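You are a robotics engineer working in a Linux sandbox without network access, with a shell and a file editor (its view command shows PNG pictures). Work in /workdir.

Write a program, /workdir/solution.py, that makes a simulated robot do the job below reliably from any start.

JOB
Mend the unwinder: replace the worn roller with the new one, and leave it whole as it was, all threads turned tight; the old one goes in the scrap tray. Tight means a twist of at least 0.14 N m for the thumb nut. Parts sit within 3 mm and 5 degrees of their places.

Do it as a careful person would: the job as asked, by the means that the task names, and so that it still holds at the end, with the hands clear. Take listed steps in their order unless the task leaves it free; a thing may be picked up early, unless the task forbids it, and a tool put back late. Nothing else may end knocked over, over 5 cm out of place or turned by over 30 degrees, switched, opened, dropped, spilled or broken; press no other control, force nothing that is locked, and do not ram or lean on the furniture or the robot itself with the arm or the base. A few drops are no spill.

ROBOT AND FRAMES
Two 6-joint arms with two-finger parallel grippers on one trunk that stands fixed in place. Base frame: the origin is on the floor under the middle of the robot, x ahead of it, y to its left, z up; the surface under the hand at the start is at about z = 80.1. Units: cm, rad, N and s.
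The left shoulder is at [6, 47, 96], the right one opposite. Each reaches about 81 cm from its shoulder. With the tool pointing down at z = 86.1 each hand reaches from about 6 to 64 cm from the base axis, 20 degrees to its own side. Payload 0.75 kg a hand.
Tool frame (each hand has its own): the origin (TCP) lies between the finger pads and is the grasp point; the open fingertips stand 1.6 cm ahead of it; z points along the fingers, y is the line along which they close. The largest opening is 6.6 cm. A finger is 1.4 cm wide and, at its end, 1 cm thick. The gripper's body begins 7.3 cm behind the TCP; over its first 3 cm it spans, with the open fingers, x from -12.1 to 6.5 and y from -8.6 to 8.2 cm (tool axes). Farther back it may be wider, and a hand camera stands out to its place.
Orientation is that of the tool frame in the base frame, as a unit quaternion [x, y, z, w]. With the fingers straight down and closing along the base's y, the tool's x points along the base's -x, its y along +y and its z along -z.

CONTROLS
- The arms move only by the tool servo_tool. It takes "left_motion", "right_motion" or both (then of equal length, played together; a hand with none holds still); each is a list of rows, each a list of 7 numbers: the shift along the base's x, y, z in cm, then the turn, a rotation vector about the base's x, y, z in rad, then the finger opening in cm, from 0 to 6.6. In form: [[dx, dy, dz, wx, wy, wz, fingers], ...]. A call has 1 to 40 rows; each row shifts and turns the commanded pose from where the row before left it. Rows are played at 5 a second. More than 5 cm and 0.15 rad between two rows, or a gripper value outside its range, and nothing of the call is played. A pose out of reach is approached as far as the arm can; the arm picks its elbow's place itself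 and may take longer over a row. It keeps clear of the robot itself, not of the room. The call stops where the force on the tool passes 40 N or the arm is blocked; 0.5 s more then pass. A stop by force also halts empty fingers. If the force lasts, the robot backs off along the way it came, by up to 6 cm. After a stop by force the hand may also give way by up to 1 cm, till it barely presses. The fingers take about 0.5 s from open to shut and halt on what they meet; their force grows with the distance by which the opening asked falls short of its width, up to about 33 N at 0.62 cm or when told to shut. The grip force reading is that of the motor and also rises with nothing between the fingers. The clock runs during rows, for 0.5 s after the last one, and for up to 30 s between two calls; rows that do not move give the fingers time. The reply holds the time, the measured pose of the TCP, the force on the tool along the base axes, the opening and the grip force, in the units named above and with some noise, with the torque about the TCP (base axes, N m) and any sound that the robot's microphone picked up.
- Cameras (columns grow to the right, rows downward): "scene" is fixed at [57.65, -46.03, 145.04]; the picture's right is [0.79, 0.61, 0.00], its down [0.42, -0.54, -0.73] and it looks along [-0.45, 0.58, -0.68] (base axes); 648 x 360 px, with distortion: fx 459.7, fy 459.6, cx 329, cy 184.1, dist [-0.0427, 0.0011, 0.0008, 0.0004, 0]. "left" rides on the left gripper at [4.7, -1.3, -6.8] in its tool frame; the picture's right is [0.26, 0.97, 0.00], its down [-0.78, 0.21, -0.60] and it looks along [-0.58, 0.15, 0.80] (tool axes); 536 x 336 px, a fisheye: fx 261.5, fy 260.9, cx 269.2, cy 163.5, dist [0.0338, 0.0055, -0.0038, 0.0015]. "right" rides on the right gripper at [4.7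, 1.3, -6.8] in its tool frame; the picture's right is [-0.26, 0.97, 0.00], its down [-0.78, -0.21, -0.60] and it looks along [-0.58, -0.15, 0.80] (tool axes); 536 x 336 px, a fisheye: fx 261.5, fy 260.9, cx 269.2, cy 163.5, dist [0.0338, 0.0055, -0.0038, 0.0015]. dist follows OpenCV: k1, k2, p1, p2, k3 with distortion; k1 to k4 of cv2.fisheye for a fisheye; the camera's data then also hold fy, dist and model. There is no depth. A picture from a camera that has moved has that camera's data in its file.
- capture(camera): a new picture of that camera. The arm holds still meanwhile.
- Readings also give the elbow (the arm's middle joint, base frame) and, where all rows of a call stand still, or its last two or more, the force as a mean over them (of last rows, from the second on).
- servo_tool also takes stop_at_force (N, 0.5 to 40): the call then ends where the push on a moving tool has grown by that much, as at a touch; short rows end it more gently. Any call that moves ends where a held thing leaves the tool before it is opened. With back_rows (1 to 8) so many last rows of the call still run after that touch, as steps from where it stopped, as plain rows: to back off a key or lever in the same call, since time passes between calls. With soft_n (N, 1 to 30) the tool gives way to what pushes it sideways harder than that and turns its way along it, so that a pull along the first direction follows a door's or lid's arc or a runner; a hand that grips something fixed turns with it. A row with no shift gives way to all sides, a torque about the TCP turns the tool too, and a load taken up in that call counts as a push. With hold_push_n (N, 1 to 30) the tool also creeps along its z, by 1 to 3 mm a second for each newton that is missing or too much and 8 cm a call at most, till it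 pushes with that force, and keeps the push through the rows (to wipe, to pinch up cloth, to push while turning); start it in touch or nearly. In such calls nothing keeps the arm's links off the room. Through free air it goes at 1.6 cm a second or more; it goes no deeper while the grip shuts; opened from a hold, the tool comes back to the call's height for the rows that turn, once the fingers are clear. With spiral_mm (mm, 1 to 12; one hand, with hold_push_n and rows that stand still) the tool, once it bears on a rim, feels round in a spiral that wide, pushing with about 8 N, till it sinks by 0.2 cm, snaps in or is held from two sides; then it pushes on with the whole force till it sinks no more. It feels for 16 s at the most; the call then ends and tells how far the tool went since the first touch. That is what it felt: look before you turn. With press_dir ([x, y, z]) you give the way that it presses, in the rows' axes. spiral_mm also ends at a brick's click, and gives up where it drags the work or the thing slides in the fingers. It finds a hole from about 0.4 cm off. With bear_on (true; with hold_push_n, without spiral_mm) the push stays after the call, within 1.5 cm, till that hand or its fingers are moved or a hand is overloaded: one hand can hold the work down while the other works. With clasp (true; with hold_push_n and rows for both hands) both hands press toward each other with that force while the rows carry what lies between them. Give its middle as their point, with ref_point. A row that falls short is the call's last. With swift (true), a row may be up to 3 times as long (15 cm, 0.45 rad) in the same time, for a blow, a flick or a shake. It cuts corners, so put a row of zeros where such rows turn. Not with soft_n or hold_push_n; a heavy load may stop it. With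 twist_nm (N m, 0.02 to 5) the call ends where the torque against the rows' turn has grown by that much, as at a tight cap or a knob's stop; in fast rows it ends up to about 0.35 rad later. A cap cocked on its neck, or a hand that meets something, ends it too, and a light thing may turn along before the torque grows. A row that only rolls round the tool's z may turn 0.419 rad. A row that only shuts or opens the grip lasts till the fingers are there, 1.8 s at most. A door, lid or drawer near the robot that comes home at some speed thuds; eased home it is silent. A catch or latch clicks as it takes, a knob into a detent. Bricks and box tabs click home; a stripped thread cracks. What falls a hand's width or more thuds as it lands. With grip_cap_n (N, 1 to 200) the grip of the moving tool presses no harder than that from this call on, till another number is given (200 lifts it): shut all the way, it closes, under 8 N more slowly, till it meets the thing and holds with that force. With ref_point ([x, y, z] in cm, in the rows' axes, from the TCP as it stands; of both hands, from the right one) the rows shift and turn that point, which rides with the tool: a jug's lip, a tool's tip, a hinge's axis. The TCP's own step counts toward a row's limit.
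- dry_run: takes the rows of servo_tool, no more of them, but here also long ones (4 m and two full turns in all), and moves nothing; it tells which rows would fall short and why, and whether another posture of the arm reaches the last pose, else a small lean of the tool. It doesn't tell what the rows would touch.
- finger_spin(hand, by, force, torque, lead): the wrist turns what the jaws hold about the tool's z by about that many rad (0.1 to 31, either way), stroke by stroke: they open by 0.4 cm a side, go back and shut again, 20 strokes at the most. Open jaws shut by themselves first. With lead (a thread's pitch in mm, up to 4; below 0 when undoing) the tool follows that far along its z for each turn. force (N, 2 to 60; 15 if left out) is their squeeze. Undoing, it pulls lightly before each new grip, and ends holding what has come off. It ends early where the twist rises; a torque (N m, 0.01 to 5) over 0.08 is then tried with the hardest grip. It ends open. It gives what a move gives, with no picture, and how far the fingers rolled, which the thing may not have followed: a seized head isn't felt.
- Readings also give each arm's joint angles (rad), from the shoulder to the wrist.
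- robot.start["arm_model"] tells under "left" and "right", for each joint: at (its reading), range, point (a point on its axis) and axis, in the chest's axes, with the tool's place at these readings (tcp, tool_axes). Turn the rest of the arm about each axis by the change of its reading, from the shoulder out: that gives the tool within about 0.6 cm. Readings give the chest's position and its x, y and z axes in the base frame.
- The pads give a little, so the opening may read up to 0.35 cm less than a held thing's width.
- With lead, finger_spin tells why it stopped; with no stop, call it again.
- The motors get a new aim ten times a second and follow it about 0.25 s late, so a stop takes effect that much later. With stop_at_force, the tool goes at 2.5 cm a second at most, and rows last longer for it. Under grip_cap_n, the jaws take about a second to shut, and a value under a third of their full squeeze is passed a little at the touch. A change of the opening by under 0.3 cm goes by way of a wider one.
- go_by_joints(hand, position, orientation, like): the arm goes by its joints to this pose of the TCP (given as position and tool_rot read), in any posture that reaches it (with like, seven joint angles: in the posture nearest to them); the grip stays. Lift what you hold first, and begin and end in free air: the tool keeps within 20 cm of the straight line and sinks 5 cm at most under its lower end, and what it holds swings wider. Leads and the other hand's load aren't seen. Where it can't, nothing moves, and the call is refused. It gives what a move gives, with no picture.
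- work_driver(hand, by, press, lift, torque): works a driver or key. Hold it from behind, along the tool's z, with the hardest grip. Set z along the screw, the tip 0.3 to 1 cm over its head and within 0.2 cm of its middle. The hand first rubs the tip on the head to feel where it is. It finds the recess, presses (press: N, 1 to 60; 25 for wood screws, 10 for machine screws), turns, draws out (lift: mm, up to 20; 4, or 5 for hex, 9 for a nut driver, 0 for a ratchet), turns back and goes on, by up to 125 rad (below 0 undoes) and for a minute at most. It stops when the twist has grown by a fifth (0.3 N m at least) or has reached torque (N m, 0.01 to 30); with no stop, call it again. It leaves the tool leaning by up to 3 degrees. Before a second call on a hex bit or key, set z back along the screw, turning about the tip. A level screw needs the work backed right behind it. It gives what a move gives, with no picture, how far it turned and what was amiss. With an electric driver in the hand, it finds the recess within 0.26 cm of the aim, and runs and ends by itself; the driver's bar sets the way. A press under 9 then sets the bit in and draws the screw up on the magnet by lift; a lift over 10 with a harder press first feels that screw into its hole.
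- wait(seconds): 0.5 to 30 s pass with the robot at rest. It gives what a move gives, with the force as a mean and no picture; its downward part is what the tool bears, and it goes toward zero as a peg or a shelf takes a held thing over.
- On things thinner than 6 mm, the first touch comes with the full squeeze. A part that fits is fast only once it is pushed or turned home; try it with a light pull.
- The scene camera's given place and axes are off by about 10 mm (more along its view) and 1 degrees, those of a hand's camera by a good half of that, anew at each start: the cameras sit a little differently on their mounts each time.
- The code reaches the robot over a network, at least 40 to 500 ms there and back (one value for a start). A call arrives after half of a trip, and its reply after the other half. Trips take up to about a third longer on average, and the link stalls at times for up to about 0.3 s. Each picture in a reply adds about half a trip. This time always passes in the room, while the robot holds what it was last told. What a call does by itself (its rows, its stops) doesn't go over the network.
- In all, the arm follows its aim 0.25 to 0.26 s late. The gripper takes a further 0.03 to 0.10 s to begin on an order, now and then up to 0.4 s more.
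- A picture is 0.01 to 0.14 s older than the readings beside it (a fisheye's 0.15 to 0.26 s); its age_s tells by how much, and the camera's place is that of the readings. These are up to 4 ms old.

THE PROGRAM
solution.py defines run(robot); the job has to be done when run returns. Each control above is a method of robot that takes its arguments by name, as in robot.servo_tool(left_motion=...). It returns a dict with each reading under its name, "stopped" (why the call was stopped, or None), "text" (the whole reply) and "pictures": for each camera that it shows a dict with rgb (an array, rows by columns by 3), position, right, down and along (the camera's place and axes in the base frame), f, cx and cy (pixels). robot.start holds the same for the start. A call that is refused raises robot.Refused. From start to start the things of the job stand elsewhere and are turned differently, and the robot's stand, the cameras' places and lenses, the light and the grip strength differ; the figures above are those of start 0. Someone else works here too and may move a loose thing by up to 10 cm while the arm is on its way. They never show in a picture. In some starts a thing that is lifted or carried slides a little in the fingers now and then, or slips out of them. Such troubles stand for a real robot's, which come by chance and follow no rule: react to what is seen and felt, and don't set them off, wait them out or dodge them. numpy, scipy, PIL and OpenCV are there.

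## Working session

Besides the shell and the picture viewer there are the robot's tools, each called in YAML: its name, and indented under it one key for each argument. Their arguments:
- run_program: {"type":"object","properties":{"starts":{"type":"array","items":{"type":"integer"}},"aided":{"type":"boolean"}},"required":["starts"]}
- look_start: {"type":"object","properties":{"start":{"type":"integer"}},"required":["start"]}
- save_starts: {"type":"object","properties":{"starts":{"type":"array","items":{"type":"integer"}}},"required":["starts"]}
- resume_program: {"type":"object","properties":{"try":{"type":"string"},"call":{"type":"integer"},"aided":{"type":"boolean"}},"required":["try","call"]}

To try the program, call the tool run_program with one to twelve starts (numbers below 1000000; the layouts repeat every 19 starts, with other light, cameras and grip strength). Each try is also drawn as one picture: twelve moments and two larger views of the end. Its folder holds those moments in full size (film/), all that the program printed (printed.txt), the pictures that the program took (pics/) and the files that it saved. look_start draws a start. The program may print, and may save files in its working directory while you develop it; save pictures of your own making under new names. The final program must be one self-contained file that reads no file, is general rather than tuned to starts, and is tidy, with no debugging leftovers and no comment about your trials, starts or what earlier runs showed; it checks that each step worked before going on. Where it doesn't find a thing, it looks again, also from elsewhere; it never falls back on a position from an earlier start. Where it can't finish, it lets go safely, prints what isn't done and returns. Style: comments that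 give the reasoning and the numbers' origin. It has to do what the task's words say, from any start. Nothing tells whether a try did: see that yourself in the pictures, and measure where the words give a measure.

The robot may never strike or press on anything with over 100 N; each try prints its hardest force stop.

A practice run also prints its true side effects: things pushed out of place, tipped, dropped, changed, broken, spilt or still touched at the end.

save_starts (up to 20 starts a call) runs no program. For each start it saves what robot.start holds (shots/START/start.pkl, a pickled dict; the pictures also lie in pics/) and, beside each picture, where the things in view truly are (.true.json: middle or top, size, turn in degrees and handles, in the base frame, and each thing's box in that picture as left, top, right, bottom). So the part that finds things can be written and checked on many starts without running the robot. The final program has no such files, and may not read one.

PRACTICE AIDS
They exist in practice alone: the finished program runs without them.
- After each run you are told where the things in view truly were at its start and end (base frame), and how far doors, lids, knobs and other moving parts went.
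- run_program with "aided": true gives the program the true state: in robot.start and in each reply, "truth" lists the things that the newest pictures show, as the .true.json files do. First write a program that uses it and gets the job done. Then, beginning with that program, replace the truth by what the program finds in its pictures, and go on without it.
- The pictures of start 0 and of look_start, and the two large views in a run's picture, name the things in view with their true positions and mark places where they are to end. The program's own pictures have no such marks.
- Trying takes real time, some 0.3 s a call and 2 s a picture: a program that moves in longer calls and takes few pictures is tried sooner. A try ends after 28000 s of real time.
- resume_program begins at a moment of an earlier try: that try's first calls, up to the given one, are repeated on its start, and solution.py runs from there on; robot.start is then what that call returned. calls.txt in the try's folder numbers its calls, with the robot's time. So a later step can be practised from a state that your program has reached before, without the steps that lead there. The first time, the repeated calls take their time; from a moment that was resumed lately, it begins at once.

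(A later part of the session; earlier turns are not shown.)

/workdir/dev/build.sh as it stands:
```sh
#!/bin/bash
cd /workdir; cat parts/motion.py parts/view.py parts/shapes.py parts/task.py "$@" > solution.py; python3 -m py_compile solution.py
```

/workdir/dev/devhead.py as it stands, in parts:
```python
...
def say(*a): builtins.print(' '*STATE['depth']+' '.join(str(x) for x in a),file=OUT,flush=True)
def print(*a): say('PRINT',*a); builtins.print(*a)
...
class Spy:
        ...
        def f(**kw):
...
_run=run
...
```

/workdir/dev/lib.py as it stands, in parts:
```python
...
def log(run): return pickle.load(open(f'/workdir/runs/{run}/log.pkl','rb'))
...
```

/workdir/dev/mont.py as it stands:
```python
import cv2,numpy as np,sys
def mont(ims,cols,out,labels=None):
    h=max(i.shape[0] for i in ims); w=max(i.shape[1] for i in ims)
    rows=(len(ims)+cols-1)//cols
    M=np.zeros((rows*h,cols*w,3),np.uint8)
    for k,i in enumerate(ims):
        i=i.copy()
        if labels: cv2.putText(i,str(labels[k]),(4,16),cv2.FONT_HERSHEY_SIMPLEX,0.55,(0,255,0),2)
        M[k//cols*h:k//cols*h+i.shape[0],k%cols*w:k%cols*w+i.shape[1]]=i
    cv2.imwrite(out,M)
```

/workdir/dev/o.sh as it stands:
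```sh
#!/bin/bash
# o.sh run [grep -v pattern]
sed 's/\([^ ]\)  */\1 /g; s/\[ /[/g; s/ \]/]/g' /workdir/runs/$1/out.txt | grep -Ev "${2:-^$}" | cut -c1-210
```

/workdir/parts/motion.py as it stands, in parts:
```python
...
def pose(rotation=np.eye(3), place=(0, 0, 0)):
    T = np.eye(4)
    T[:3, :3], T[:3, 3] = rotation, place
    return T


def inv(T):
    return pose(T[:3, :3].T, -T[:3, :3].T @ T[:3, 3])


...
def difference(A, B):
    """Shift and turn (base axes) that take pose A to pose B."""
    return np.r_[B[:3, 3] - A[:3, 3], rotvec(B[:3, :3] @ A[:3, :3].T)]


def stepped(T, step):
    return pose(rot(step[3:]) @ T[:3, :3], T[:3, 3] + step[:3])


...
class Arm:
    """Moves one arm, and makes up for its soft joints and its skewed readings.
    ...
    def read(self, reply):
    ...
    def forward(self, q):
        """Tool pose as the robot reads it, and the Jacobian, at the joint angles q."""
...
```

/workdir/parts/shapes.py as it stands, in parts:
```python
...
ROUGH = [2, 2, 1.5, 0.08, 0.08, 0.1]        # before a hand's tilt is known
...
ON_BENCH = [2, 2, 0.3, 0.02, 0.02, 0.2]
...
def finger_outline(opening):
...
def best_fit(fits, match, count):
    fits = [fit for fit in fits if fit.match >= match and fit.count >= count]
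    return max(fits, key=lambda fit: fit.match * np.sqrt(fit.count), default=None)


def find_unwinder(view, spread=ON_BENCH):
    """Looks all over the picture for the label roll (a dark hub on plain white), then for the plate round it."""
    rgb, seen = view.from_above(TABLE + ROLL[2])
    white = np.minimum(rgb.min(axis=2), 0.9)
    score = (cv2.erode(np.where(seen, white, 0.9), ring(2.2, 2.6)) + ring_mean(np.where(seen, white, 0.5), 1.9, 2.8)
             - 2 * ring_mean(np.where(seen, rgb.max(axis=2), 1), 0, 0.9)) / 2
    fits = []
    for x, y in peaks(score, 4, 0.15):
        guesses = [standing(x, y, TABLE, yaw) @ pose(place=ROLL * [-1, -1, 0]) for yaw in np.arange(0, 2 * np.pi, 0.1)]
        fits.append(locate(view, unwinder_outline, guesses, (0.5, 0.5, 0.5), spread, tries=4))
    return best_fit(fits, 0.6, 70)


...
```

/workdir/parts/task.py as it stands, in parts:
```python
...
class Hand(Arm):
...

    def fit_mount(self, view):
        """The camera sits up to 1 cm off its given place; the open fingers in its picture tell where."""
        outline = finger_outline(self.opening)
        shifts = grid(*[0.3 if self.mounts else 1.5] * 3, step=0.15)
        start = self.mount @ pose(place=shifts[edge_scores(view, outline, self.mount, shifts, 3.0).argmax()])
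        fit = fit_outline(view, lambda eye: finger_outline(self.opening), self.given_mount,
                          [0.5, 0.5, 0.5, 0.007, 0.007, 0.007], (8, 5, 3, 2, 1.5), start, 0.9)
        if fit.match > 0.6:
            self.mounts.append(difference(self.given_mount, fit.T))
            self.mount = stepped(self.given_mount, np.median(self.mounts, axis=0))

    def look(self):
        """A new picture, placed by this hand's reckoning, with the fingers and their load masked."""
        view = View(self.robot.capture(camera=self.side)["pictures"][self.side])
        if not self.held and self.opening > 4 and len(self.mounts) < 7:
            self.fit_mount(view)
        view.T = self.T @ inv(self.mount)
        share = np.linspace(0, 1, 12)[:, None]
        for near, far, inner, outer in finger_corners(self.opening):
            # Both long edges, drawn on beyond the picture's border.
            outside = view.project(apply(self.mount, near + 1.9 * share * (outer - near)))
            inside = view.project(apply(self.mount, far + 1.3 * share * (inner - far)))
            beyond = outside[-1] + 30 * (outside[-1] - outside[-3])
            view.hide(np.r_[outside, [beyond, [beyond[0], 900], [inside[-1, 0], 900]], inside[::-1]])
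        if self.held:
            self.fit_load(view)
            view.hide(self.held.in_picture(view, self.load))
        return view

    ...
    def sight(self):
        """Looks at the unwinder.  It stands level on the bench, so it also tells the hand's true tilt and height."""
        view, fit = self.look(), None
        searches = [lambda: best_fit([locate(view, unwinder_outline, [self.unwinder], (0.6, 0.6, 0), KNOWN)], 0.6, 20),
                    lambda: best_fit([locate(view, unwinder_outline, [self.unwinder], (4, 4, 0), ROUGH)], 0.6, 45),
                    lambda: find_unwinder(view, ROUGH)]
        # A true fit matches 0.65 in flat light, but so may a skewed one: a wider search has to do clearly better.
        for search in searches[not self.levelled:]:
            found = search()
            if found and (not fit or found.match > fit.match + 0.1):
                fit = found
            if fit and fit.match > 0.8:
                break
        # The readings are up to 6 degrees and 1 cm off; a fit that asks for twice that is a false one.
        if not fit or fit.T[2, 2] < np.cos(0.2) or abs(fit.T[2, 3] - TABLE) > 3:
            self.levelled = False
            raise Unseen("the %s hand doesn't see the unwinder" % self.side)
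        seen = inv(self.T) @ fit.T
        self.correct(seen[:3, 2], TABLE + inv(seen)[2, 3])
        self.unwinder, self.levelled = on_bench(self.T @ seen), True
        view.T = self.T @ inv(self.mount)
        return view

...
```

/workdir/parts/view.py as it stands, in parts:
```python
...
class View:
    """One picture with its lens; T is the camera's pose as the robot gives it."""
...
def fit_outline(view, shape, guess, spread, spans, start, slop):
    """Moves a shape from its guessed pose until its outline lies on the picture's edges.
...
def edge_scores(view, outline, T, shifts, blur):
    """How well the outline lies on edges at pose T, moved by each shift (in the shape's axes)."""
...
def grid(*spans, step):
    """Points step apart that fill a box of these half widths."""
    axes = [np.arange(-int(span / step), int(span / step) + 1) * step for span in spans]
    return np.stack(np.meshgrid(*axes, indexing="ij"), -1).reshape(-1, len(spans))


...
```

```bash
cd /workdir && export OMP_NUM_THREADS=1 && python3 - <<'E'
p='parts/task.py'; s=open(p).read()
old=s[s.index('    def fit_mount(self, view):'):s.index('    def look(self):')]
new='''    def fit_mount(self, view):
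        """The camera may sit 2 cm off its given place; the open fingers in its picture tell where."""
        outline = finger_outline(self.opening)
        # A true fit matches 0.8 or more.  Until there are two of those, each picture is searched widely.
        centre, box = (self.mount, 0.3) if sum(fit.match > 0.8 for fit in self.mounts) > 1 else (self.given_mount, 3.0)
        shifts = grid(box, box, box, step=0.2)
        start = centre @ pose(place=shifts[edge_scores(view, outline, centre, shifts, 3.0).argmax()])
        self.mounts.append(fit_outline(view, lambda eye: finger_outline(self.opening), self.given_mount,
                                       [0.5, 0.5, 0.5, 0.007, 0.007, 0.007], (8, 5, 3, 2, 1.5), start, 0.9))
        best = max(fit.match for fit in self.mounts)
        errors = [difference(self.given_mount, fit.T) for fit in self.mounts if fit.match > best - 0.2]
        self.mount = stepped(self.given_mount, np.median(errors, axis=0))

'''
s=s.replace(old,new); open(p,'w').write(s)
E
cat > dev/t20.py <<'E'
exec(open('/workdir/dev/lib.py').read())
class Rb: pass
r=Rb(); r.start=start(0); A={s:Arm(r,s) for s in ('left','right')}
for d in sorted(glob.glob('runs/02[23]_*')):
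    L=log(d.split('/')[-1]); out=[]
    for side in ('left','right'):
        E=[e for e in L if e['side']==side and not e['held'] and e['opening']>4]
        if not E: continue
        h=Hand.__new__(Hand); h.mounts=[]
        for e in E[:6]:
            v=View(e['pic']); 
            if not h.mounts: h.mount=h.given_mount=inv(v.T)@A[side].forward(e['q'])[0]
            h.opening=e['opening']; h.fit_mount(v)
        g=h.given_mount
        out.append(f"{side[0]} {(inv(g)@h.mount)[:3,3]} vs used {np.linalg.norm((inv(E[-1]['mount'])@h.mount)[:3,3]):.2f} {np.array([f.match for f in h.mounts])} maxdev {max(np.linalg.norm((inv(f.T)@h.mount)[:3,3]) for f in h.mounts):.2f}")
    print(d[5:],*out,flush=True)
E
python3 dev/t20.py
```

```text
022_start87 l [-0.15 -1.1  -0.6 ] vs used 0.00 [0.97 0.98 0.97 0.98 0.98 0.99] maxdev 0.08 r [-0.56  0.66  0.3 ] vs used 0.00 [0.99 0.99 1.   0.95 0.96 0.99] maxdev 0.06
022_start88 l [-0.38  0.38  0.98] vs used 0.00 [0.93 0.9  0.88 0.91 0.96 0.99] maxdev 0.02 r [-0.78 -0.06  1.12] vs used 0.00 [0.95 0.98 0.98] maxdev 0.02
022_start89 l [-0.58  0.26  0.64] vs used 0.00 [0.98 0.98 0.98 0.98 0.97 0.96] maxdev 0.02 r [ 0.19 -0.39 -0.19] vs used 0.00 [1.   0.95 0.98 0.97 0.95 0.9 ] maxdev 0.05
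022_start90 l [-0.11  0.35 -0.17] vs used 0.00 [0.93 0.94 0.94 0.94 0.96 0.96] maxdev 0.05 r [-0.36 -0.13 -0.14] vs used 0.00 [0.94 1.   0.99] maxdev 0.00
022_start91 l [-0.43  0.15 -0.13] vs used 0.00 [0.92 0.96 0.93 0.96 1.   0.98] maxdev 0.01 r [-0.39  0.29  0.32] vs used 0.00 [0.98 0.98 0.99 1.   0.99 0.99] maxdev 0.04
022_start92 l [ 0.02 -0.28  0.3 ] vs used 0.00 [0.97 0.95 0.99 0.98 0.99 0.98] maxdev 0.04 r [-0.34  0.04  0.96] vs used 0.00 [1.   0.97 0.97 0.97 0.95 0.97] maxdev 0.04
022_start93 l [-0.07 -0.33 -0.3 ] vs used 0.00 [0.98 0.94 0.94 0.98 0.98 0.95] maxdev 0.07 r [-0.78 -0.14 -0.12] vs used 0.00 [0.99 0.96 1.   0.96 0.97 0.97] maxdev 0.02
022_start94 l [ 0.18 -0.17  0.06] vs used 0.00 [0.95 0.97 0.95 0.94 0.96 0.96] maxdev 0.02 r [ 1.75  0.19 -1.06] vs used 0.03 [0.99 0.84 0.92 0.96 0.88 0.98] maxdev 0.07
022_start95 l [ 0.03  0.14 -0.34] vs used 0.00 [0.99 0.98 1.   0.95 0.94 0.95] maxdev 0.01 r [ 0.49 -0.67 -0.53] vs used 0.00 [0.99 0.98 0.98 0.92 0.98 1.  ] maxdev 0.05
022_start96 l [-0.63  0.11  0.09] vs used 0.01 [0.93 0.98 0.94 0.93 0.94 0.97] maxdev 0.02 r [-0.21  0.83  0.84] vs used 0.00 [1.   1.   1.   0.98 1.   0.96] maxdev 0.02
023_start100 l [-0.01 -0.58 -0.13] vs used 0.00 [0.97 0.95 0.95 0.96 0.97 0.96] maxdev 0.07 r [-0.47 -0.87  0.43] vs used 0.03 [0.95 0.98 0.94 0.88 0.98 0.97] maxdev 0.05
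023_start101 l [-0.54 -0.41  0.25] vs used 0.00 [0.98 0.93 0.94 0.96 0.95 0.96] maxdev 0.03 r [-1.28  0.07  0.89] vs used 0.01 [0.93 0.98 0.93 1.   0.98 0.96] maxdev 0.03
023_start102 l [-0.17 -0.59  0.39] vs used 0.00 [0.98 0.99 0.99 0.99 0.97] maxdev 0.01 r [-0.12 -0.06 -0.11] vs used 0.00 [0.99 0.96 0.98 0.98 0.97 0.99] maxdev 0.02
023_start103 l [0.38 0.33 0.82] vs used 0.00 [0.97 0.95 0.94 0.93 0.93 1.  ] maxdev 0.09
023_start104 l [ 0.1   0.24 -0.45] vs used 0.00 [0.97 0.9  0.9  0.95 0.91 0.93] maxdev 0.02 r [-0.04 -0.07 -0.15] vs used 0.00 [0.98 0.98 1.   1.   0.98 0.93] maxdev 0.01
023_start105 l [-0.38 -0.06  0.42] vs used 0.00 [0.98 0.99 0.99 0.96 0.94 0.97] maxdev 0.02 r [-0.61  0.47  1.62] vs used 0.01 [0.97 0.92 0.98 0.98 0.99 0.96] maxdev 0.04
023_start106 l [ 0.29  0.39 -0.12] vs used 0.00 [0.79 0.93 0.95 0.96 0.94 0.82] maxdev 0.02 r [ 0.01  0.34 -0.29] vs used 0.02 [1.   0.97 1.   0.99 0.99 0.97] maxdev 0.04
023_start107 l [ 0.03  0.4  -0.38] vs used 0.00 [0.89 0.88 0.89 0.9  0.92 0.99] maxdev 0.02
023_start110 r [-0.5  -0.47  0.96] vs used 0.01 [1.   0.94 0.94 0.92 0.98 1.  ] maxdev 0.03
023_start111 l [-0.22 -0.26 -0.63] vs used 0.00 [0.99 0.94 0.97 0.98 1.   0.97] maxdev 0.01 r [-0.78 -0.22  0.38] vs used 0.00 [0.99 0.96 0.96 0.96 0.98 1.  ] maxdev 0.01
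023_start90 l [-0.1   0.31 -0.22] vs used 0.00 [0.93 0.96 0.96 0.95 0.99 0.98] maxdev 0.03
023_start94 l [ 0.18 -0.19  0.08] vs used 0.00 [0.93 0.95 0.95 0.94 0.97 0.96] maxdev 0.02 r [ 1.76  0.18 -1.06] vs used 1.38 [1.   0.85 0.91 0.87 0.86 0.98] maxdev 0.08
```

```bash
cd /workdir && grep -h 'sight' runs/02[23]_*/out.txt | grep -o '([01]\.[0-9]*, [0-9]*)' | tr -d '(),' | awk '{b=int($1*20)/20; c[b]++} END{for(k in c) print k, c[k]}' | sort -n; dev/o.sh 023_start94 | head -90
```

```text
0.25 1
0.35 1
0.4 1
0.45 1
0.6 1
0.65 2
0.7 3
0.75 2
0.8 9
0.85 57
0.9 372
0.95 264
> nut_off n 0 t 0
 > visit n 0 t 0
  sight 1 n 6 l (0.92, 145) [44.55 6.98] tilt [-1.3 -1.4] lift 0.03 tcp [-0.13 4.8 17.06] st 56.2 
  sight 2 n 9 l (0.94, 127) [44.38 6.95] tilt [-1.5 -1.4] lift 0.01 tcp [-0.54 -0.37 12.46] st 58.3 
 > undo n 9 t 24.8
  sight 3 n 10 l (0.95, 126) [44.37 6.94] tilt [-1.6 -1.4] lift 0.02 tcp [-0.53 -0.35 12.47] st 58.3 
   on_spindle nut 7.43 (0.95, 66) ([44.2, 6.7, 86.8], -90.0, 0)
  sight 4 n 12 l (0.96, 122) [44.38 6.92] tilt [-1.6 -1.3] lift 0.03 tcp [-0.01 0.09 9.87] st 57.7 
   on_spindle nut 7.43 (0.91, 66) ([44.2, 6.7, 86.8], -90.0, 0)
  sight 5 n 16 l (0.93, 122) [44.35 6.92] tilt [-1.8 -1.3] lift 0.01 tcp [0.05 0.02 8.02] st 57.3 
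   on_spindle nut 7.45 (0.76, 66) ([44.2, 6.7, 86.8], -90.0, 0)
  sight 6 n 23 l (0.96, 120) [44.36 6.93] tilt [-1.7 -1.3] lift 0.03 tcp [0.06 -0.01 8.18] st 57.3 
   on_spindle nut 7.56 (0.77, 66) ([44.2, 6.7, 86.9], -71.0, 0)
  sight 7 n 30 l (0.96, 120) [44.35 6.93] tilt [-1.7 -1.3] lift 0.01 tcp [0.03 -0.03 8.18] st 57.2 
   on_spindle nut 7.67 (0.8, 66) ([44.2, 6.7, 87.0], -43.0, 0)
  sight 8 n 37 l (0.97, 120) [44.33 6.95] tilt [-1.6 -1.3] lift 0.01 tcp [0.1 -0.08 8.44] st 57.3 
   on_spindle nut 7.77 (0.86, 66) ([44.2, 6.7, 87.1], -14.0, 0)
  settle calls 14 miss [0.03 -0.06 0.08] [-0.15 -0.16 0.01]
  sight 9 n 58 l (0.98, 121) [44.28 6.95] tilt [-1.7 -1.3] lift 0.02 tcp [0.02 -0.07 8.28] st 57.2 
   on_spindle nut 7.89 (0.82, 66) ([44.1, 6.7, 87.2], 15.0, 0)
  sight 10 n 65 l (0.97, 121) [44.31 6.93] tilt [-1.7 -1.3] lift 0.01 tcp [0.01 -0.03 8.52] st 57.2 
   on_spindle nut 7.99 (0.85, 66) ([44.1, 6.7, 87.3], 43.0, 0)
  settle calls 10 miss [-0.06 -0.01 0.09] [-0.25 0.06 -0.02]
  sight 11 n 82 l (0.95, 119) [44.18 6.97] tilt [-1.7 -1.3] lift -0.01 tcp [0.15 -0.08 8.17] st 57.3 
   on_spindle nut 8.01 (0.8, 66) ([44.0, 6.8, 87.4], 73.0, 0)
 > free_spot n 90 t 178.3
   bare 12 (array([42.8, 25.6, 80.]), np.float64(5.5))
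  free 12 l [-1.38 18.63 0.]
 > pull_off nut 8.01099021063699 [42.8 25.6 80.] n 93 t 184.8
  > visit left n 93 t 184.8
   sight 13 n 96 l (0.95, 131) [44.17 7.] tilt [-1.7 -1.3] lift 0.04 tcp [-0.87 -0.5 12.62] st 58.0 
  sight 14 n 98 l (0.94, 122) [44.21 7.] tilt [-1.6 -1.3] lift 0.02 tcp [-0.03 -0.02 11.18] st 57.9 
  sight 15 n 100 l (0.94, 124) [44.2 6.98] tilt [-1.6 -1.3] lift 0.01 tcp [-0.01 0.07 9.78] st 57.4 
  grip nut 2.7
  look 16 grasp [0.13 -0. 0.5] lean -0.002 fit (0.84, 51) true ([44.0, 6.8, 87.4], 73.0, 1)
  > try_lift n 105 t 203.8
   look 17 grasp [0.1 -0. 0.56] lean -0.006 fit (0.88, 51) true ([44.1, 6.8, 88.4], 73.0, 1)
   sight 17 n 107 l (0.94, 120) [44.19 7.] tilt [-1.6 -1.3] lift 0.01 tcp [0.11 -0.08 9.6] st 57.4 foot [0.05 -0.01 7.64]
 > put_down [42.8 25.6 80.] n 108 t 209.7
  > hold_over [42.8 25.6 80.] n 108 t 209.7
   look 18 grasp [0.08 -0.01 0.59] lean -0.002 fit (0.98, 51) true ([42.8, 25.4, 90.2], 89.0, 0)
   look 19 grasp [0.08 -0.01 0.58] lean 0.001 fit (0.98, 51) true ([42.8, 25.5, 83.8], 89.0, 1)
   over [42.8 25.6 80.]
  lastfit (0.98, 51)
   > lower [42.8 25.6 80.] n 112 t 219.0
> worn_to_tray n 117 t 233.8
 > spot scrap tray n 117 t 233.8
  sight 21 n 122 r (0.92, 156) [42.15 5.42] tilt [-0.4 2.3] lift -0.39 tcp [-3.1 -1.66 16.72] st 57.2 
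  spotted 22 r [51.14 -4.53 79.99] ([53.0, -4.0, 81.2], -90.0, 0)
 > pull_off worn roller 6.0 [51.14 -4.53 80.] n 125 t 254.1
  > visit right n 125 t 254.1
   sight 23 n 128 r (0.39, 141) [42.44 22.01] tilt [-1.4 1.7] lift -0.72 tcp [-2.67 -18.83 12.2] st 57.3 
PRINT the right arm can't reach [42.4 21.9 92.1]; trying again
> worn_to_tray n 128 t 260.2
 > spot scrap tray n 128 t 260.2
  spotted 24 l [52.97 -3.62 80.09] ([53.0, -4.0, 81.2], -90.0, 0)
 > pull_off worn roller 6.0 [52.97 -3.62 80.] n 132 t 277.6
  > visit left n 132 t 277.6
   sight 25 n 135 l (0.94, 133) [44.23 7.02] tilt [-1.7 -1.3] lift 0.02 tcp [-0.91 -0.31 12.39] st 57.8 
  sight 26 n 138 l (0.91, 55) [43.88 6.83] tilt [-0.2 -1.3] lift 0.26 tcp [0.25 0.25 9.33] st 45.0 
  sight 27 n 142 l (0.85, 62) [43.89 6.78] tilt [-0.2 -1.2] lift 0.25 tcp [0.01 -0.03 7.93] st 44.8 
  grip worn roller 2.85
  look 28 grasp [-0.98 0. -0.95] lean 0.644 fit (0.82, 38) true ([44.0, 6.7, 84.0], -91.0, 0)
 > put_in_tray n 148 t 306.9
  > spot scrap tray None n 148 t 306.9
   look 29 grasp [-1.03 0.01 -0.73] lean 0.642 fit (0.71, 41) true ([44.5, -3.2, 93.9], -93.0, 11)
   spotted 29 l [53.19 -3.4 80.21] ([53.0, -4.0, 81.2], -90.0, 0)
  > hold_over [53.19 -3.4 80.] n 151 t 311.6
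   look 30 grasp [-1.08 0.02 -0.73] lean 0.663 fit (0.71, 42) true ([52.8, -3.1, 91.5], -92.0, 1)
   look 31 grasp [-1.33 0.02 -0.29] lean 0.791 fit (0.86, 37) true ([52.9, -3.0, 84.7], -92.0, 2)
   over [53.19 -3.4 80.]
  lastfit (1.0, 23)
   > lower [53.19 -3.4 80.4] n 155 t 321.1
 > spot scrap tray n 160 t 335.8
  spotted 32 r [51.51 -5.35 80.07] ([53.2, -4.2, 81.2], -90.0, 0)
  filled 32 True
> new_on n 164 t 351.3
 > visit right n 164 t 351.3
  sight 35 n 172 r (0.99, 134) [43.42 6.45] tilt [-0.4 1.4] lift -0.96 tcp [-3.12 -2.38 16.43] st 57.6 
  sight 36 n 175 r (0.83, 135) [43.37 6.59] tilt [-0.5 1.6] lift -1.05 tcp [-3.7 -3.63 12.3] st 57.5 
  on_spindle new roller None (0.05, 78) ([43.3, -5.2, 82.0], -91.0, 0)
 > fetch new roller n 175 t 383.8
  > pick_up new roller [43.37 6.59 87.35] n 175 t 383.8
   > spot new roller n 175 t 383.8
    spotted 38 r [42.66 -5.2 84.03] ([43.3, -5.2, 82.0], -91.0, 0)
    stance r new roller lean 0.42 swing -0.0 up True axis -38
   grip new roller 2.82
   look 41 grasp [-0.54 -0.15 -1.34] lean 0.425 fit (0.98, 61) true ([43.4, -5.2, 82.0], -90.0, 0)
  > free_spot n 197 t 430.0
   look 42 grasp [-0.55 -0.17 -1.28] lean 0.428 fit (0.97, 63) true ([23.2, -1.5, 109.2], -84.0, 1)
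```

```bash
cd /workdir && python3 - <<'E'
p='parts/task.py'; s=open(p).read()
s=s.replace("lambda: find_unwinder(view, ROUGH)]","lambda: find_unwinder(view, ROUGH, 0.75)]")
open(p,'w').write(s)
p='parts/shapes.py'; s=open(p).read()
s=s.replace("def find_unwinder(view, spread=ON_BENCH):","def find_unwinder(view, spread=ON_BENCH, match=0.6):")
s=s.replace("    return best_fit(fits, 0.6, 70)","    return best_fit(fits, match, 70)")
open(p,'w').write(s)
E
cat > dev/drop.py <<'E'

def main(robot):
    rng=np.random.default_rng(int(abs(robot.start['left_position'][0]*1e4+robot.start['right_position'][1]*100)))
    which=int(rng.integers(0,4))
    STATE['drop']=[[['nut',int(rng.integers(1,4)),rng.random()]],[['worn roller',int(rng.integers(0,3)),rng.random()]],[['new roller',int(rng.integers(0,2)),rng.random()]],
                   [['new roller',int(rng.integers(0,2)),rng.random()],['nut',int(rng.integers(0,2)),rng.random()]]][which]
    say('PLAN',STATE['drop'])
    _run(robot)
E
dev/build.sh dev/devhead.py dev/drop.py
```

```text
(no output)
```

run_program:
  starts: [120,121,122,123,124,125,126,127,128,129,130,131]
  aided: true

```text
start 120: the program ran to its end; ended at 661 s after 365 calls; force stops 0; side effects: none; picture: runs/024_start120/film.png
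truly, at the start (base frame, cm): new roller middle [31.8, -12.7, 82.0], turned -130.0 degrees; thumb nut middle [34.2, 1.7, 86.8], turned -90.0 degrees; worn roller middle [34.2, 1.7, 84.0], turned -90.0 degrees; scrap tray top [43.0, -9.0, 80.4], turned -90.0 degrees; unwinder middle [36.0, 6.5, 83.7], turned -90.0 degrees; scrap tray middle [43.0, -9.0, 81.2], turned -90.0 degrees; read button middle [53.2, 4.8, 81.4], slid to -0.0 (shut 0.0, open 0.4); reagent reservoir middle [57.0, -8.5, 81.5], turned -94.0 degrees; wash bottle middle [68.5, -12.4, 90.5], turned 110.0 degrees; well plate lid middle [57.0, 38.8, 81.7], turned -93.0 degrees; six-well plate middle [57.0, 38.8, 81.0], turned -93.0 degrees; shaker speed dial middle [72.4, -4.6, 86.1], turned to 0.0 degrees (shut 0.0, open 300.0); shaker power switch middle [72.4, 6.8, 86.1], turned to 0.0 degrees (shut 0.0, open 60.0)
truly, at the end (base frame, cm): new roller middle [34.0, 1.7, 84.0], turned -124.0 degrees; thumb nut middle [34.0, 1.7, 86.8], turned 59.0 degrees; worn roller middle [43.0, -9.4, 82.4], turned -111.0 degrees; scrap tray top [43.1, -8.9, 80.4], turned -90.0 degrees; unwinder middle [35.8, 6.4, 83.7], turned -90.0 degrees; scrap tray middle [43.1, -8.9, 81.2], turned -90.0 degrees; well plate lid middle [57.0, 38.8, 81.7], turned -93.0 degrees; six-well plate middle [57.0, 38.8, 81.0], turned -93.0 degrees; labeller power switch middle [57.8, 49.9, 83.9], turned to 60.0 degrees (shut 0.0, open 60.0)
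truly, parts that move: read button slides from 0 (shut) to 4 (open) mm: -0 at the start, -0 to -0 on the way, -0 at the end; shaker speed dial turns from 0 (shut) to 300 (open) degrees: 0 at the start, 0 to 0 on the way, 0 at the end; shaker power switch turns from 0 (shut) to 60 (open) degrees: 0 at the start, 0 to 0 on the way, 0 at the end; labeller power switch turns from 0 (shut) to 60 (open) degrees: 60 at the start, 60 to 60 on the way, 60 at the end; shaker platform turns from 0 (shut) to 360 (open) degrees: 0 at the start, 0 to 0 on the way, 0 at the end
the new roller slipped out of the fingers; trying again
Done: the new roller is on, the nut is tight and the worn roller is in the tray.

start 121: the program ran to its end; ended at 660 s after 361 calls; force stops 0; side effects: roller worn was dropped, not set down; picture: runs/024_start121/film.png
truly, at the start (base frame, cm): new roller middle [34.1, -16.2, 82.0], turned -134.0 degrees; thumb nut middle [34.2, -8.3, 86.8], turned -90.0 degrees; worn roller middle [34.2, -8.3, 84.0], turned -90.0 degrees; scrap tray top [43.0, -19.0, 80.4], turned -90.0 degrees; unwinder middle [36.0, -3.5, 83.7], turned -90.0 degrees; read button middle [53.2, -5.2, 81.4], slid to -0.0 (shut 0.0, open 0.4); scrap tray middle [43.0, -19.0, 81.2], turned -90.0 degrees; reagent reservoir middle [57.0, -18.5, 81.5], turned -94.0 degrees; well plate lid middle [57.0, 28.8, 81.7], turned -93.0 degrees; shaker power switch middle [72.4, -3.2, 86.1], turned to 0.0 degrees (shut 0.0, open 60.0); six-well plate middle [57.0, 28.8, 81.0], turned -93.0 degrees; wash bottle middle [68.5, -22.4, 90.5], turned 110.0 degrees; shaker speed dial middle [72.4, -14.6, 86.1], turned to 0.0 degrees (shut 0.0, open 300.0); lab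 beaker middle [74.5, 6.5, 84.7], turned -90.0 degrees; barcode label middle [71.9, 12.6, 80.6], turned 1.0 degrees
truly, at the end (base frame, cm): new roller middle [34.0, -8.5, 84.0], turned -120.0 degrees; thumb nut middle [34.0, -8.5, 86.8], turned 24.0 degrees; worn roller middle [41.5, -16.1, 82.4], turned -107.0 degrees; scrap tray top [43.0, -19.0, 80.4], turned -90.0 degrees; scrap tray middle [43.0, -19.0, 81.2], turned -90.0 degrees; unwinder middle [35.9, -3.7, 83.7], turned -91.0 degrees; well plate lid middle [57.0, 28.8, 81.7], turned -93.0 degrees; labeller power switch middle [57.8, 39.9, 83.9], turned to 60.0 degrees (shut 0.0, open 60.0); six-well plate middle [57.0, 28.8, 81.0], turned -93.0 degrees; reagent reservoir middle [57.0, -18.5, 81.5], turned -94.0 degrees
truly, parts that move: read button slides from 0 (shut) to 4 (open) mm: -0 at the start, -0 to -0 on the way, -0 at the end; shaker power switch turns from 0 (shut) to 60 (open) degrees: 0 at the start, 0 to 0 on the way, 0 at the end; shaker speed dial turns from 0 (shut) to 300 (open) degrees: 0 at the start, 0 to 0 on the way, 0 at the end; labeller power switch turns from 0 (shut) to 60 (open) degrees: 60 at the start, 60 to 60 on the way, 60 at the end; shaker platform turns from 0 (shut) to 360 (open) degrees: 0 at the start, 0 to 0 on the way, 0 at the end
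the worn roller slipped out of the fingers; trying again
the new roller isn't where it was; trying again
Done: the new roller is on, the nut is tight and the worn roller is in the tray.

start 122: the program ran to its end; ended at 656 s after 348 calls; force stops 0; side effects: none; picture: runs/024_start122/film.png
truly, at the start (base frame, cm): new roller middle [37.5, 5.3, 82.0], turned -18.0 degrees; thumb nut middle [39.2, 11.7, 86.8], turned -90.0 degrees; worn roller middle [39.2, 11.7, 84.0], turned -90.0 degrees; scrap tray top [48.0, 1.0, 80.4], turned -90.0 degrees; scrap tray middle [48.0, 1.0, 81.2], turned -90.0 degrees; unwinder middle [41.0, 16.5, 83.7], turned -90.0 degrees; reagent reservoir middle [62.0, 1.5, 81.5], turned -94.0 degrees; read button middle [58.2, 14.8, 81.4], slid to -0.0 (shut 0.0, open 0.4); wash bottle middle [73.5, -2.4, 90.5], turned 110.0 degrees
truly, at the end (base frame, cm): new roller middle [39.0, 11.7, 84.0], turned 0.0 degrees; thumb nut middle [39.1, 11.7, 86.8], turned 105.0 degrees; worn roller middle [48.2, 0.8, 82.4], turned -92.0 degrees; scrap tray top [48.2, 0.8, 80.4], turned -90.0 degrees; unwinder middle [40.9, 16.5, 83.7], turned -90.0 degrees; read button middle [58.2, 14.8, 81.4], slid to -0.0 (shut 0.0, open 0.4)
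truly, parts that move: read button slides from 0 (shut) to 4 (open) mm: -0 at the start, -0 to -0 on the way, -0 at the end; shaker power switch turns from 0 (shut) to 60 (open) degrees: 0 at the start, 0 to 0 on the way, 0 at the end; shaker speed dial turns from 0 (shut) to 300 (open) degrees: 0 at the start, 0 to 0 on the way, 0 at the end; labeller power switch turns from 0 (shut) to 60 (open) degrees: 60 at the start, 60 to 60 on the way, 60 at the end; shaker platform turns from 0 (shut) to 360 (open) degrees: 0 at the start, 0 to 0 on the way, 0 at the end
the new roller slipped out of the fingers; trying again
Done: the new roller is on, the nut is tight and the worn roller is in the tray.

start 123: the program ran to its end; ended at 836 s after 440 calls; force stops 0; side effects: none; picture: runs/024_start123/film.png
truly, at the start (base frame, cm): new roller middle [25.1, -11.2, 82.0], turned -16.0 degrees; thumb nut middle [29.2, 1.7, 86.8], turned -90.0 degrees; worn roller middle [29.2, 1.7, 84.0], turned -90.0 degrees; scrap tray top [38.0, -9.0, 80.4], turned -90.0 degrees; unwinder middle [31.0, 6.5, 83.7], turned -90.0 degrees; read button middle [48.2, 4.8, 81.4], slid to -0.0 (shut 0.0, open 0.4); scrap tray middle [38.0, -9.0, 81.2], turned -90.0 degrees; reagent reservoir middle [52.0, -8.5, 81.5], turned -94.0 degrees; wash bottle middle [63.5, -12.4, 90.5], turned 110.0 degrees; well plate lid middle [52.0, 38.8, 81.7], turned -93.0 degrees; six-well plate middle [52.0, 38.8, 81.0], turned -93.0 degrees; shaker power switch middle [67.4, 6.8, 86.1], turned to 0.0 degrees (shut 0.0, open 60.0); lab beaker middle [69.5, 16.5, 84.7], turned -90.0 degrees; shaker speed dial middle [67.4, -4.6, 86.1], turned to 0.0 degrees (shut 0.0,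 open 300.0); twelve-well plate middle [66.8, 29.0, 81.0], turned -89.0 degrees; labeller power switch middle [52.8, 49.9, 83.9], turned to 60.0 degrees (shut 0.0, open 60.0)
truly, at the end (base frame, cm): new roller middle [28.7, 2.0, 84.0], turned -14.0 degrees; thumb nut middle [28.7, 2.0, 86.8], turned 45.0 degrees; worn roller middle [38.4, -8.9, 82.4], turned -106.0 degrees; scrap tray top [38.2, -8.8, 80.4], turned -90.0 degrees; unwinder middle [30.7, 6.7, 83.7], turned -93.0 degrees; scrap tray middle [38.2, -8.8, 81.2], turned -90.0 degrees; well plate lid middle [52.0, 38.8, 81.7], turned -93.0 degrees; six-well plate middle [52.0, 38.8, 81.0], turned -93.0 degrees; labeller power switch middle [52.8, 49.9, 83.9], turned to 60.0 degrees (shut 0.0, open 60.0); read button middle [48.2, 4.8, 81.4], slid to -0.0 (shut 0.0, open 0.4); reagent reservoir middle [52.0, -8.5, 81.5], turned -94.0 degrees
truly, parts that move: read button slides from 0 (shut) to 4 (open) mm: -0 at the start, -0 to -0 on the way, -0 at the end; shaker power switch turns from 0 (shut) to 60 (open) degrees: 0 at the start, 0 to 0 on the way, 0 at the end; shaker speed dial turns from 0 (shut) to 300 (open) degrees: 0 at the start, 0 to 0 on the way, 0 at the end; labeller power switch turns from 0 (shut) to 60 (open) degrees: 60 at the start, 60 to 60 on the way, 60 at the end; shaker platform turns from 0 (shut) to 360 (open) degrees: 0 at the start, 0 to 0 on the way, 0 at the end
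the new roller slipped out of the fingers; trying again
the nut slipped out of the fingers; trying again
Done: the new roller is on, the nut is tight and the worn roller is in the tray.

start 124: the program ran to its end; ended at 1370 s after 587 calls; force stops 0; side effects: none; picture: runs/024_start124/film.png
truly, at the start (base frame, cm): new roller middle [31.0, -8.9, 82.0], turned -125.0 degrees; thumb nut middle [34.2, 1.7, 86.8], turned -90.0 degrees; worn roller middle [34.2, 1.7, 84.0], turned -90.0 degrees; scrap tray top [40.9, -8.1, 80.4], turned -19.0 degrees; unwinder middle [36.0, 6.5, 83.7], turned -90.0 degrees; scrap tray middle [40.9, -8.1, 81.2], turned -19.0 degrees; read button middle [53.2, 4.8, 81.4], slid to -0.0 (shut 0.0, open 0.4); reagent reservoir middle [57.0, -8.5, 81.5], turned -94.0 degrees; wash bottle middle [68.5, -12.4, 90.5], turned 110.0 degrees; well plate lid middle [57.0, 38.8, 81.7], turned -93.0 degrees; six-well plate middle [57.0, 38.8, 81.0], turned -93.0 degrees; shaker speed dial middle [72.4, -4.6, 86.1], turned to 0.0 degrees (shut 0.0, open 300.0); shaker power switch middle [72.4, 6.8, 86.1], turned to 0.0 degrees (shut 0.0, open 60.0)
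truly, at the end (base frame, cm): new roller middle [34.0, 1.7, 84.0], turned -123.0 degrees; thumb nut middle [33.1, 7.2, 82.5], turned -118.0 degrees; worn roller middle [40.7, -7.8, 82.4], turned -102.0 degrees; scrap tray top [41.1, -7.9, 80.4], turned -19.0 degrees; unwinder middle [35.9, 6.5, 83.7], turned -90.0 degrees; scrap tray middle [41.1, -7.9, 81.2], turned -19.0 degrees; well plate lid middle [57.0, 38.8, 81.7], turned -93.0 degrees; six-well plate middle [57.0, 38.8, 81.0], turned -93.0 degrees; labeller power switch middle [57.8, 49.9, 83.9], turned to 60.0 degrees (shut 0.0, open 60.0)
truly, parts that move: read button slides from 0 (shut) to 4 (open) mm: -0 at the start, -0 to -0 on the way, -0 at the end; shaker speed dial turns from 0 (shut) to 300 (open) degrees: 0 at the start, 0 to 0 on the way, 0 at the end; shaker power switch turns from 0 (shut) to 60 (open) degrees: 0 at the start, 0 to 0 on the way, 0 at the end; labeller power switch turns from 0 (shut) to 60 (open) degrees: 60 at the start, 60 to 60 on the way, 60 at the end; shaker platform turns from 0 (shut) to 360 (open) degrees: 0 at the start, 0 to 0 on the way, 0 at the end; shaker eccentric turns from 0 (shut) to 360 (open) degrees: -0 at the start, -0 to -0 on the way, -0 at the end
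the new roller slipped out of the fingers; trying again
the nut slipped out of the fingers; trying again
the nut wasn't found; trying again
the nut wasn't found; trying again
the nut wasn't found; trying again
the nut wasn't found; trying again
Giving up, as the nut wasn't found. Not done: doing the thumb nut up tight; the last check.

start 125: the program ran to its end; ended at 752 s after 426 calls; force stops 0; side effects: none; picture: runs/024_start125/film.png
truly, at the start (base frame, cm): new roller middle [23.1, -6.3, 82.0], turned 100.0 degrees; thumb nut middle [29.2, 1.7, 86.8], turned -90.0 degrees; worn roller middle [29.2, 1.7, 84.0], turned -90.0 degrees; scrap tray top [33.7, -9.5, 80.4], turned 71.0 degrees; unwinder middle [31.0, 6.5, 83.7], turned -90.0 degrees; scrap tray middle [33.7, -9.5, 81.2], turned 71.0 degrees; read button middle [48.2, 4.8, 81.4], slid to -0.0 (shut 0.0, open 0.4); reagent reservoir middle [52.0, -8.5, 81.5], turned -94.0 degrees; wash bottle middle [63.5, -12.4, 90.5], turned 110.0 degrees; shaker power switch middle [67.4, 6.8, 86.1], turned to 0.0 degrees (shut 0.0, open 60.0); well plate lid middle [52.0, 38.8, 81.7], turned -93.0 degrees; six-well plate middle [52.0, 38.8, 81.0], turned -93.0 degrees; shaker speed dial middle [67.4, -4.6, 86.1], turned to 0.0 degrees (shut 0.0, open 300.0); lab beaker middle [69.5, 16.5, 84.7], turned -90.0 degrees; twelve-well plate middle [66.8, 29.0, 81.0], turned -89.0 degrees
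truly, at the end (base frame, cm): new roller middle [28.6, 2.0, 84.0], turned 121.0 degrees; thumb nut middle [28.6, 2.0, 86.8], turned 51.0 degrees; worn roller middle [34.1, -9.5, 82.4], turned -144.0 degrees; scrap tray top [33.9, -9.6, 80.4], turned 73.0 degrees; unwinder middle [30.7, 6.7, 83.7], turned -93.0 degrees; scrap tray middle [33.9, -9.6, 81.2], turned 73.0 degrees; read button middle [48.2, 4.8, 81.4], slid to -0.0 (shut 0.0, open 0.4); reagent reservoir middle [52.0, -8.5, 81.5], turned -94.0 degrees
truly, parts that move: read button slides from 0 (shut) to 4 (open) mm: -0 at the start, -0 to -0 on the way, -0 at the end; shaker power switch turns from 0 (shut) to 60 (open) degrees: 0 at the start, 0 to 0 on the way, 0 at the end; shaker speed dial turns from 0 (shut) to 300 (open) degrees: 0 at the start, 0 to 0 on the way, 0 at the end; labeller power switch turns from 0 (shut) to 60 (open) degrees: 60 at the start, 60 to 60 on the way, 60 at the end; shaker platform turns from 0 (shut) to 360 (open) degrees: 0 at the start, 0 to 0 on the way, 0 at the end
the worn roller slipped out of the fingers; trying again
the worn roller isn't where it was; trying again
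Done: the new roller is on, the nut is tight and the worn roller is in the tray.

start 126: the program ran to its end; ended at 732 s after 386 calls; force stops 0; side effects: none; picture: runs/024_start126/film.png
truly, at the start (base frame, cm): new roller middle [57.8, 11.2, 82.0], turned -165.0 degrees; thumb nut middle [44.2, 6.7, 86.8], turned -90.0 degrees; worn roller middle [44.2, 6.7, 84.0], turned -90.0 degrees; scrap tray top [44.9, -6.1, 80.4], turned -47.0 degrees; scrap tray middle [44.9, -6.1, 81.2], turned -47.0 degrees; unwinder middle [46.0, 11.5, 83.7], turned -90.0 degrees; reagent reservoir middle [67.0, -3.5, 81.5], turned -94.0 degrees; read button middle [63.2, 9.8, 81.4], slid to -0.0 (shut 0.0, open 0.4)
truly, at the end (base frame, cm): new roller middle [43.6, 6.1, 84.0], turned 178.0 degrees; thumb nut middle [43.6, 6.1, 86.8], turned 42.0 degrees; worn roller middle [44.3, -6.2, 82.4], turned 24.0 degrees; scrap tray top [45.2, -6.5, 80.4], turned -47.0 degrees; unwinder middle [45.5, 10.9, 83.7], turned -91.0 degrees; scrap tray middle [45.2, -6.5, 81.2], turned -47.0 degrees
truly, parts that move: read button slides from 0 (shut) to 4 (open) mm: -0 at the start, -0 to -0 on the way, -0 at the end; shaker power switch turns from 0 (shut) to 60 (open) degrees: 0 at the start, 0 to 0 on the way, 0 at the end; shaker speed dial turns from 0 (shut) to 300 (open) degrees: 0 at the start, 0 to 0 on the way, 0 at the end; labeller power switch turns from 0 (shut) to 60 (open) degrees: 60 at the start, 60 to 60 on the way, 60 at the end; shaker platform turns from 0 (shut) to 360 (open) degrees: 0 at the start, 0 to 0 on the way, 0 at the end; shaker eccentric turns from 0 (shut) to 360 (open) degrees: -0 at the start, -0 to -0 on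 the way, -0 at the end
the worn roller slipped out of the fingers; trying again
Done: the new roller is on, the nut is tight and the worn roller is in the tray.

start 127: the program ran to its end; ended at 690 s after 367 calls; force stops 0; side effects: none; picture: runs/024_start127/film.png
truly, at the start (base frame, cm): new roller middle [24.8, -10.1, 82.0], turned -14.0 degrees; thumb nut middle [29.2, 1.7, 86.8], turned -90.0 degrees; worn roller middle [29.2, 1.7, 84.0], turned -90.0 degrees; scrap tray top [38.0, -9.0, 80.4], turned -90.0 degrees; unwinder middle [31.0, 6.5, 83.7], turned -90.0 degrees; scrap tray middle [38.0, -9.0, 81.2], turned -90.0 degrees; read button middle [48.2, 4.8, 81.4], slid to -0.0 (shut 0.0, open 0.4); reagent reservoir middle [52.0, -8.5, 81.5], turned -94.0 degrees; wash bottle middle [63.5, -12.4, 90.5], turned 110.0 degrees; well plate lid middle [52.0, 38.8, 81.7], turned -93.0 degrees; six-well plate middle [52.0, 38.8, 81.0], turned -93.0 degrees; shaker power switch middle [67.4, 6.8, 86.1], turned to 0.0 degrees (shut 0.0, open 60.0); shaker speed dial middle [67.4, -4.6, 86.1], turned to 0.0 degrees (shut 0.0, open 300.0); lab beaker middle [69.5, 16.5, 84.7], turned -90.0 degrees; twelve-well plate middle [66.8, 29.0, 81.0], turned -89.0 degrees
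truly, at the end (base frame, cm): new roller middle [28.8, 1.8, 84.0], turned -13.0 degrees; thumb nut middle [28.9, 1.8, 86.8], turned 45.0 degrees; worn roller middle [38.4, -8.9, 82.4], turned -106.0 degrees; scrap tray top [38.1, -8.8, 80.4], turned -90.0 degrees; unwinder middle [30.8, 6.6, 83.7], turned -92.0 degrees; scrap tray middle [38.1, -8.8, 81.2], turned -90.0 degrees; read button middle [48.2, 4.8, 81.4], slid to -0.0 (shut 0.0, open 0.4); reagent reservoir middle [52.0, -8.5, 81.5], turned -94.0 degrees
truly, parts that move: read button slides from 0 (shut) to 4 (open) mm: -0 at the start, -0 to -0 on the way, -0 at the end; shaker power switch turns from 0 (shut) to 60 (open) degrees: 0 at the start, 0 to 0 on the way, 0 at the end; shaker speed dial turns from 0 (shut) to 300 (open) degrees: 0 at the start, 0 to 0 on the way, 0 at the end; labeller power switch turns from 0 (shut) to 60 (open) degrees: 60 at the start, 60 to 60 on the way, 60 at the end; shaker platform turns from 0 (shut) to 360 (open) degrees: 0 at the start, 0 to 0 on the way, 0 at the end
Done: the new roller is on, the nut is tight and the worn roller is in the tray.

start 128: the program ran to its end; ended at 586 s after 313 calls; force stops 0; side effects: none; picture: runs/024_start128/film.png
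truly, at the start (base frame, cm): new roller middle [35.4, 0.2, 82.0], turned 19.0 degrees; thumb nut middle [39.2, 11.7, 86.8], turned -90.0 degrees; worn roller middle [39.2, 11.7, 84.0], turned -90.0 degrees; scrap tray top [48.0, 1.0, 80.4], turned -90.0 degrees; unwinder middle [41.0, 16.5, 83.7], turned -90.0 degrees; scrap tray middle [48.0, 1.0, 81.2], turned -90.0 degrees; read button middle [58.2, 14.8, 81.4], slid to -0.0 (shut 0.0, open 0.4); reagent reservoir middle [62.0, 1.5, 81.5], turned -94.0 degrees
truly, at the end (base frame, cm): new roller middle [38.6, 11.9, 84.0], turned 28.0 degrees; thumb nut middle [38.6, 11.9, 86.8], turned 19.0 degrees; worn roller middle [48.2, 1.2, 82.4], turned -90.0 degrees; scrap tray top [48.2, 0.8, 80.4], turned -90.0 degrees; unwinder middle [40.7, 16.6, 83.7], turned -93.0 degrees; read button middle [58.2, 14.8, 81.4], slid to -0.0 (shut 0.0, open 0.4)
truly, parts that move: read button slides from 0 (shut) to 4 (open) mm: -0 at the start, -0 to -0 on the way, -0 at the end; shaker power switch turns from 0 (shut) to 60 (open) degrees: 0 at the start, 0 to 0 on the way, 0 at the end; shaker speed dial turns from 0 (shut) to 300 (open) degrees: 0 at the start, 0 to 0 on the way, 0 at the end; labeller power switch turns from 0 (shut) to 60 (open) degrees: 60 at the start, 60 to 60 on the way, 60 at the end; shaker platform turns from 0 (shut) to 360 (open) degrees: 0 at the start, 0 to 0 on the way, 0 at the end
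the nut slipped out of the fingers; trying again
Done: the new roller is on, the nut is tight and the worn roller is in the tray.

start 129: the program ran to its end; ended at 1347 s after 586 calls; force stops 0; side effects: feed nut on the floor; picture: runs/024_start129/film.png
truly, at the start (base frame, cm): new roller middle [34.6, -17.4, 82.0], turned -62.0 degrees; thumb nut middle [34.2, -3.3, 86.8], turned -90.0 degrees; worn roller middle [34.2, -3.3, 84.0], turned -90.0 degrees; scrap tray top [43.0, -14.0, 80.4], turned -90.0 degrees; unwinder middle [36.0, 1.5, 83.7], turned -90.0 degrees; read button middle [53.2, -0.2, 81.4], slid to -0.0 (shut 0.0, open 0.4); scrap tray middle [43.0, -14.0, 81.2], turned -90.0 degrees; reagent reservoir middle [57.0, -13.5, 81.5], turned -94.0 degrees; well plate lid middle [57.0, 33.8, 81.7], turned -93.0 degrees; wash bottle middle [68.5, -17.4, 90.5], turned 110.0 degrees; six-well plate middle [57.0, 33.8, 81.0], turned -93.0 degrees; shaker power switch middle [72.4, 1.8, 86.1], turned to 0.0 degrees (shut 0.0, open 60.0); lab beaker middle [74.5, 11.5, 84.7], turned -90.0 degrees; shaker speed dial middle [72.4, -9.6, 86.1], turned to 0.0 degrees (shut 0.0, open 300.0)
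truly, at the end (base frame, cm): new roller middle [34.1, -3.4, 84.0], turned -46.0 degrees; worn roller middle [43.7, -13.8, 82.4], turned -106.0 degrees; scrap tray top [43.1, -13.9, 80.4], turned -90.0 degrees; scrap tray middle [43.1, -13.9, 81.2], turned -90.0 degrees; unwinder middle [35.9, 1.4, 83.7], turned -90.0 degrees; well plate lid middle [57.0, 33.8, 81.7], turned -93.0 degrees; six-well plate middle [57.0, 33.8, 81.0], turned -93.0 degrees; labeller power switch middle [57.8, 44.9, 83.9], turned to 60.0 degrees (shut 0.0, open 60.0); reagent reservoir middle [57.0, -13.5, 81.5], turned -94.0 degrees
truly, parts that move: read button slides from 0 (shut) to 4 (open) mm: -0 at the start, -0 to -0 on the way, -0 at the end; shaker power switch turns from 0 (shut) to 60 (open) degrees: 0 at the start, 0 to 0 on the way, 0 at the end; shaker speed dial turns from 0 (shut) to 300 (open) degrees: 0 at the start, 0 to 0 on the way, 0 at the end; labeller power switch turns from 0 (shut) to 60 (open) degrees: 60 at the start, 60 to 60 on the way, 60 at the end; shaker platform turns from 0 (shut) to 360 (open) degrees: 0 at the start, 0 to 0 on the way, 0 at the end
the new roller isn't where it was; trying again
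the nut slipped out of the fingers; trying again
the nut wasn't found; trying again
the nut wasn't found; trying again
the nut wasn't found; trying again
the nut wasn't found; trying again
Giving up, as the nut isn't where it was. Not done: doing the thumb nut up tight; the last check.

start 130: the program ran to its end; ended at 916 s after 472 calls; force stops 0; side effects: none; picture: runs/024_start130/film.png
truly, at the start (base frame, cm): new roller middle [39.7, -15.3, 82.0], turned -109.0 degrees; thumb nut middle [44.2, -3.3, 86.8], turned -90.0 degrees; worn roller middle [44.2, -3.3, 84.0], turned -90.0 degrees; scrap tray top [53.0, -14.0, 80.4], turned -90.0 degrees; scrap tray middle [53.0, -14.0, 81.2], turned -90.0 degrees; unwinder middle [46.0, 1.5, 83.7], turned -90.0 degrees; reagent reservoir middle [67.0, -13.5, 81.5], turned -94.0 degrees; read button middle [63.2, -0.2, 81.4], slid to -0.0 (shut 0.0, open 0.4); wash bottle middle [78.5, -17.4, 90.5], turned 110.0 degrees
truly, at the end (base frame, cm): new roller middle [43.8, -3.6, 84.0], turned 108.0 degrees; thumb nut middle [43.8, -3.5, 86.8], turned 83.0 degrees; worn roller middle [52.8, -14.0, 82.4], turned -104.0 degrees; scrap tray top [53.4, -13.7, 80.4], turned -90.0 degrees; scrap tray middle [53.4, -13.7, 81.2], turned -90.0 degrees; unwinder middle [45.7, 1.2, 83.7], turned -92.0 degrees
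truly, parts that move: read button slides from 0 (shut) to 4 (open) mm: -0 at the start, -0 to -0 on the way, -0 at the end; shaker power switch turns from 0 (shut) to 60 (open) degrees: 0 at the start, 0 to 0 on the way, 0 at the end; shaker speed dial turns from 0 (shut) to 300 (open) degrees: 0 at the start, 0 to 0 on the way, 0 at the end; labeller power switch turns from 0 (shut) to 60 (open) degrees: 60 at the start, 60 to 60 on the way, 60 at the end; shaker platform turns from 0 (shut) to 360 (open) degrees: 0 at the start, 0 to 0 on the way, 0 at the end
the new roller slipped out of the fingers; trying again
the nut slipped out of the fingers; trying again
Done: the new roller is on, the nut is tight and the worn roller is in the tray.

start 131: the program ran to its end; ended at 733 s after 378 calls; force stops 0; side effects: none; picture: runs/024_start131/film.png
truly, at the start (base frame, cm): new roller middle [35.8, -5.0, 82.0], turned 71.0 degrees; thumb nut middle [39.2, 1.7, 86.8], turned -90.0 degrees; worn roller middle [39.2, 1.7, 84.0], turned -90.0 degrees; scrap tray top [48.0, -9.0, 80.4], turned -90.0 degrees; scrap tray middle [48.0, -9.0, 81.2], turned -90.0 degrees; unwinder middle [41.0, 6.5, 83.7], turned -90.0 degrees; reagent reservoir middle [62.0, -8.5, 81.5], turned -94.0 degrees; read button middle [58.2, 4.8, 81.4], slid to -0.0 (shut 0.0, open 0.4); wash bottle middle [73.5, -12.4, 90.5], turned 110.0 degrees
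truly, at the end (base frame, cm): new roller middle [38.6, 1.9, 84.0], turned 69.0 degrees; thumb nut middle [38.6, 1.9, 86.8], turned 91.0 degrees; worn roller middle [47.8, -9.4, 82.4], turned -104.0 degrees; scrap tray top [48.2, -8.8, 80.4], turned -90.0 degrees; unwinder middle [40.6, 6.6, 83.7], turned -93.0 degrees; scrap tray middle [48.2, -8.8, 81.2], turned -90.0 degrees; well plate lid middle [62.0, 38.8, 81.7], turned -93.0 degrees; six-well plate middle [62.0, 38.8, 81.0], turned -93.0 degrees
truly, parts that move: read button slides from 0 (shut) to 4 (open) mm: -0 at the start, -0 to -0 on the way, -0 at the end; shaker power switch turns from 0 (shut) to 60 (open) degrees: 0 at the start, 0 to 0 on the way, 0 at the end; shaker speed dial turns from 0 (shut) to 300 (open) degrees: 0 at the start, 0 to 0 on the way, 0 at the end; labeller power switch turns from 0 (shut) to 60 (open) degrees: 60 at the start, 60 to 60 on the way, 60 at the end; shaker platform turns from 0 (shut) to 360 (open) degrees: 0 at the start, 0 to 0 on the way, 0 at the end
Done: the new roller is on, the nut is tight and the worn roller is in the tray.
```

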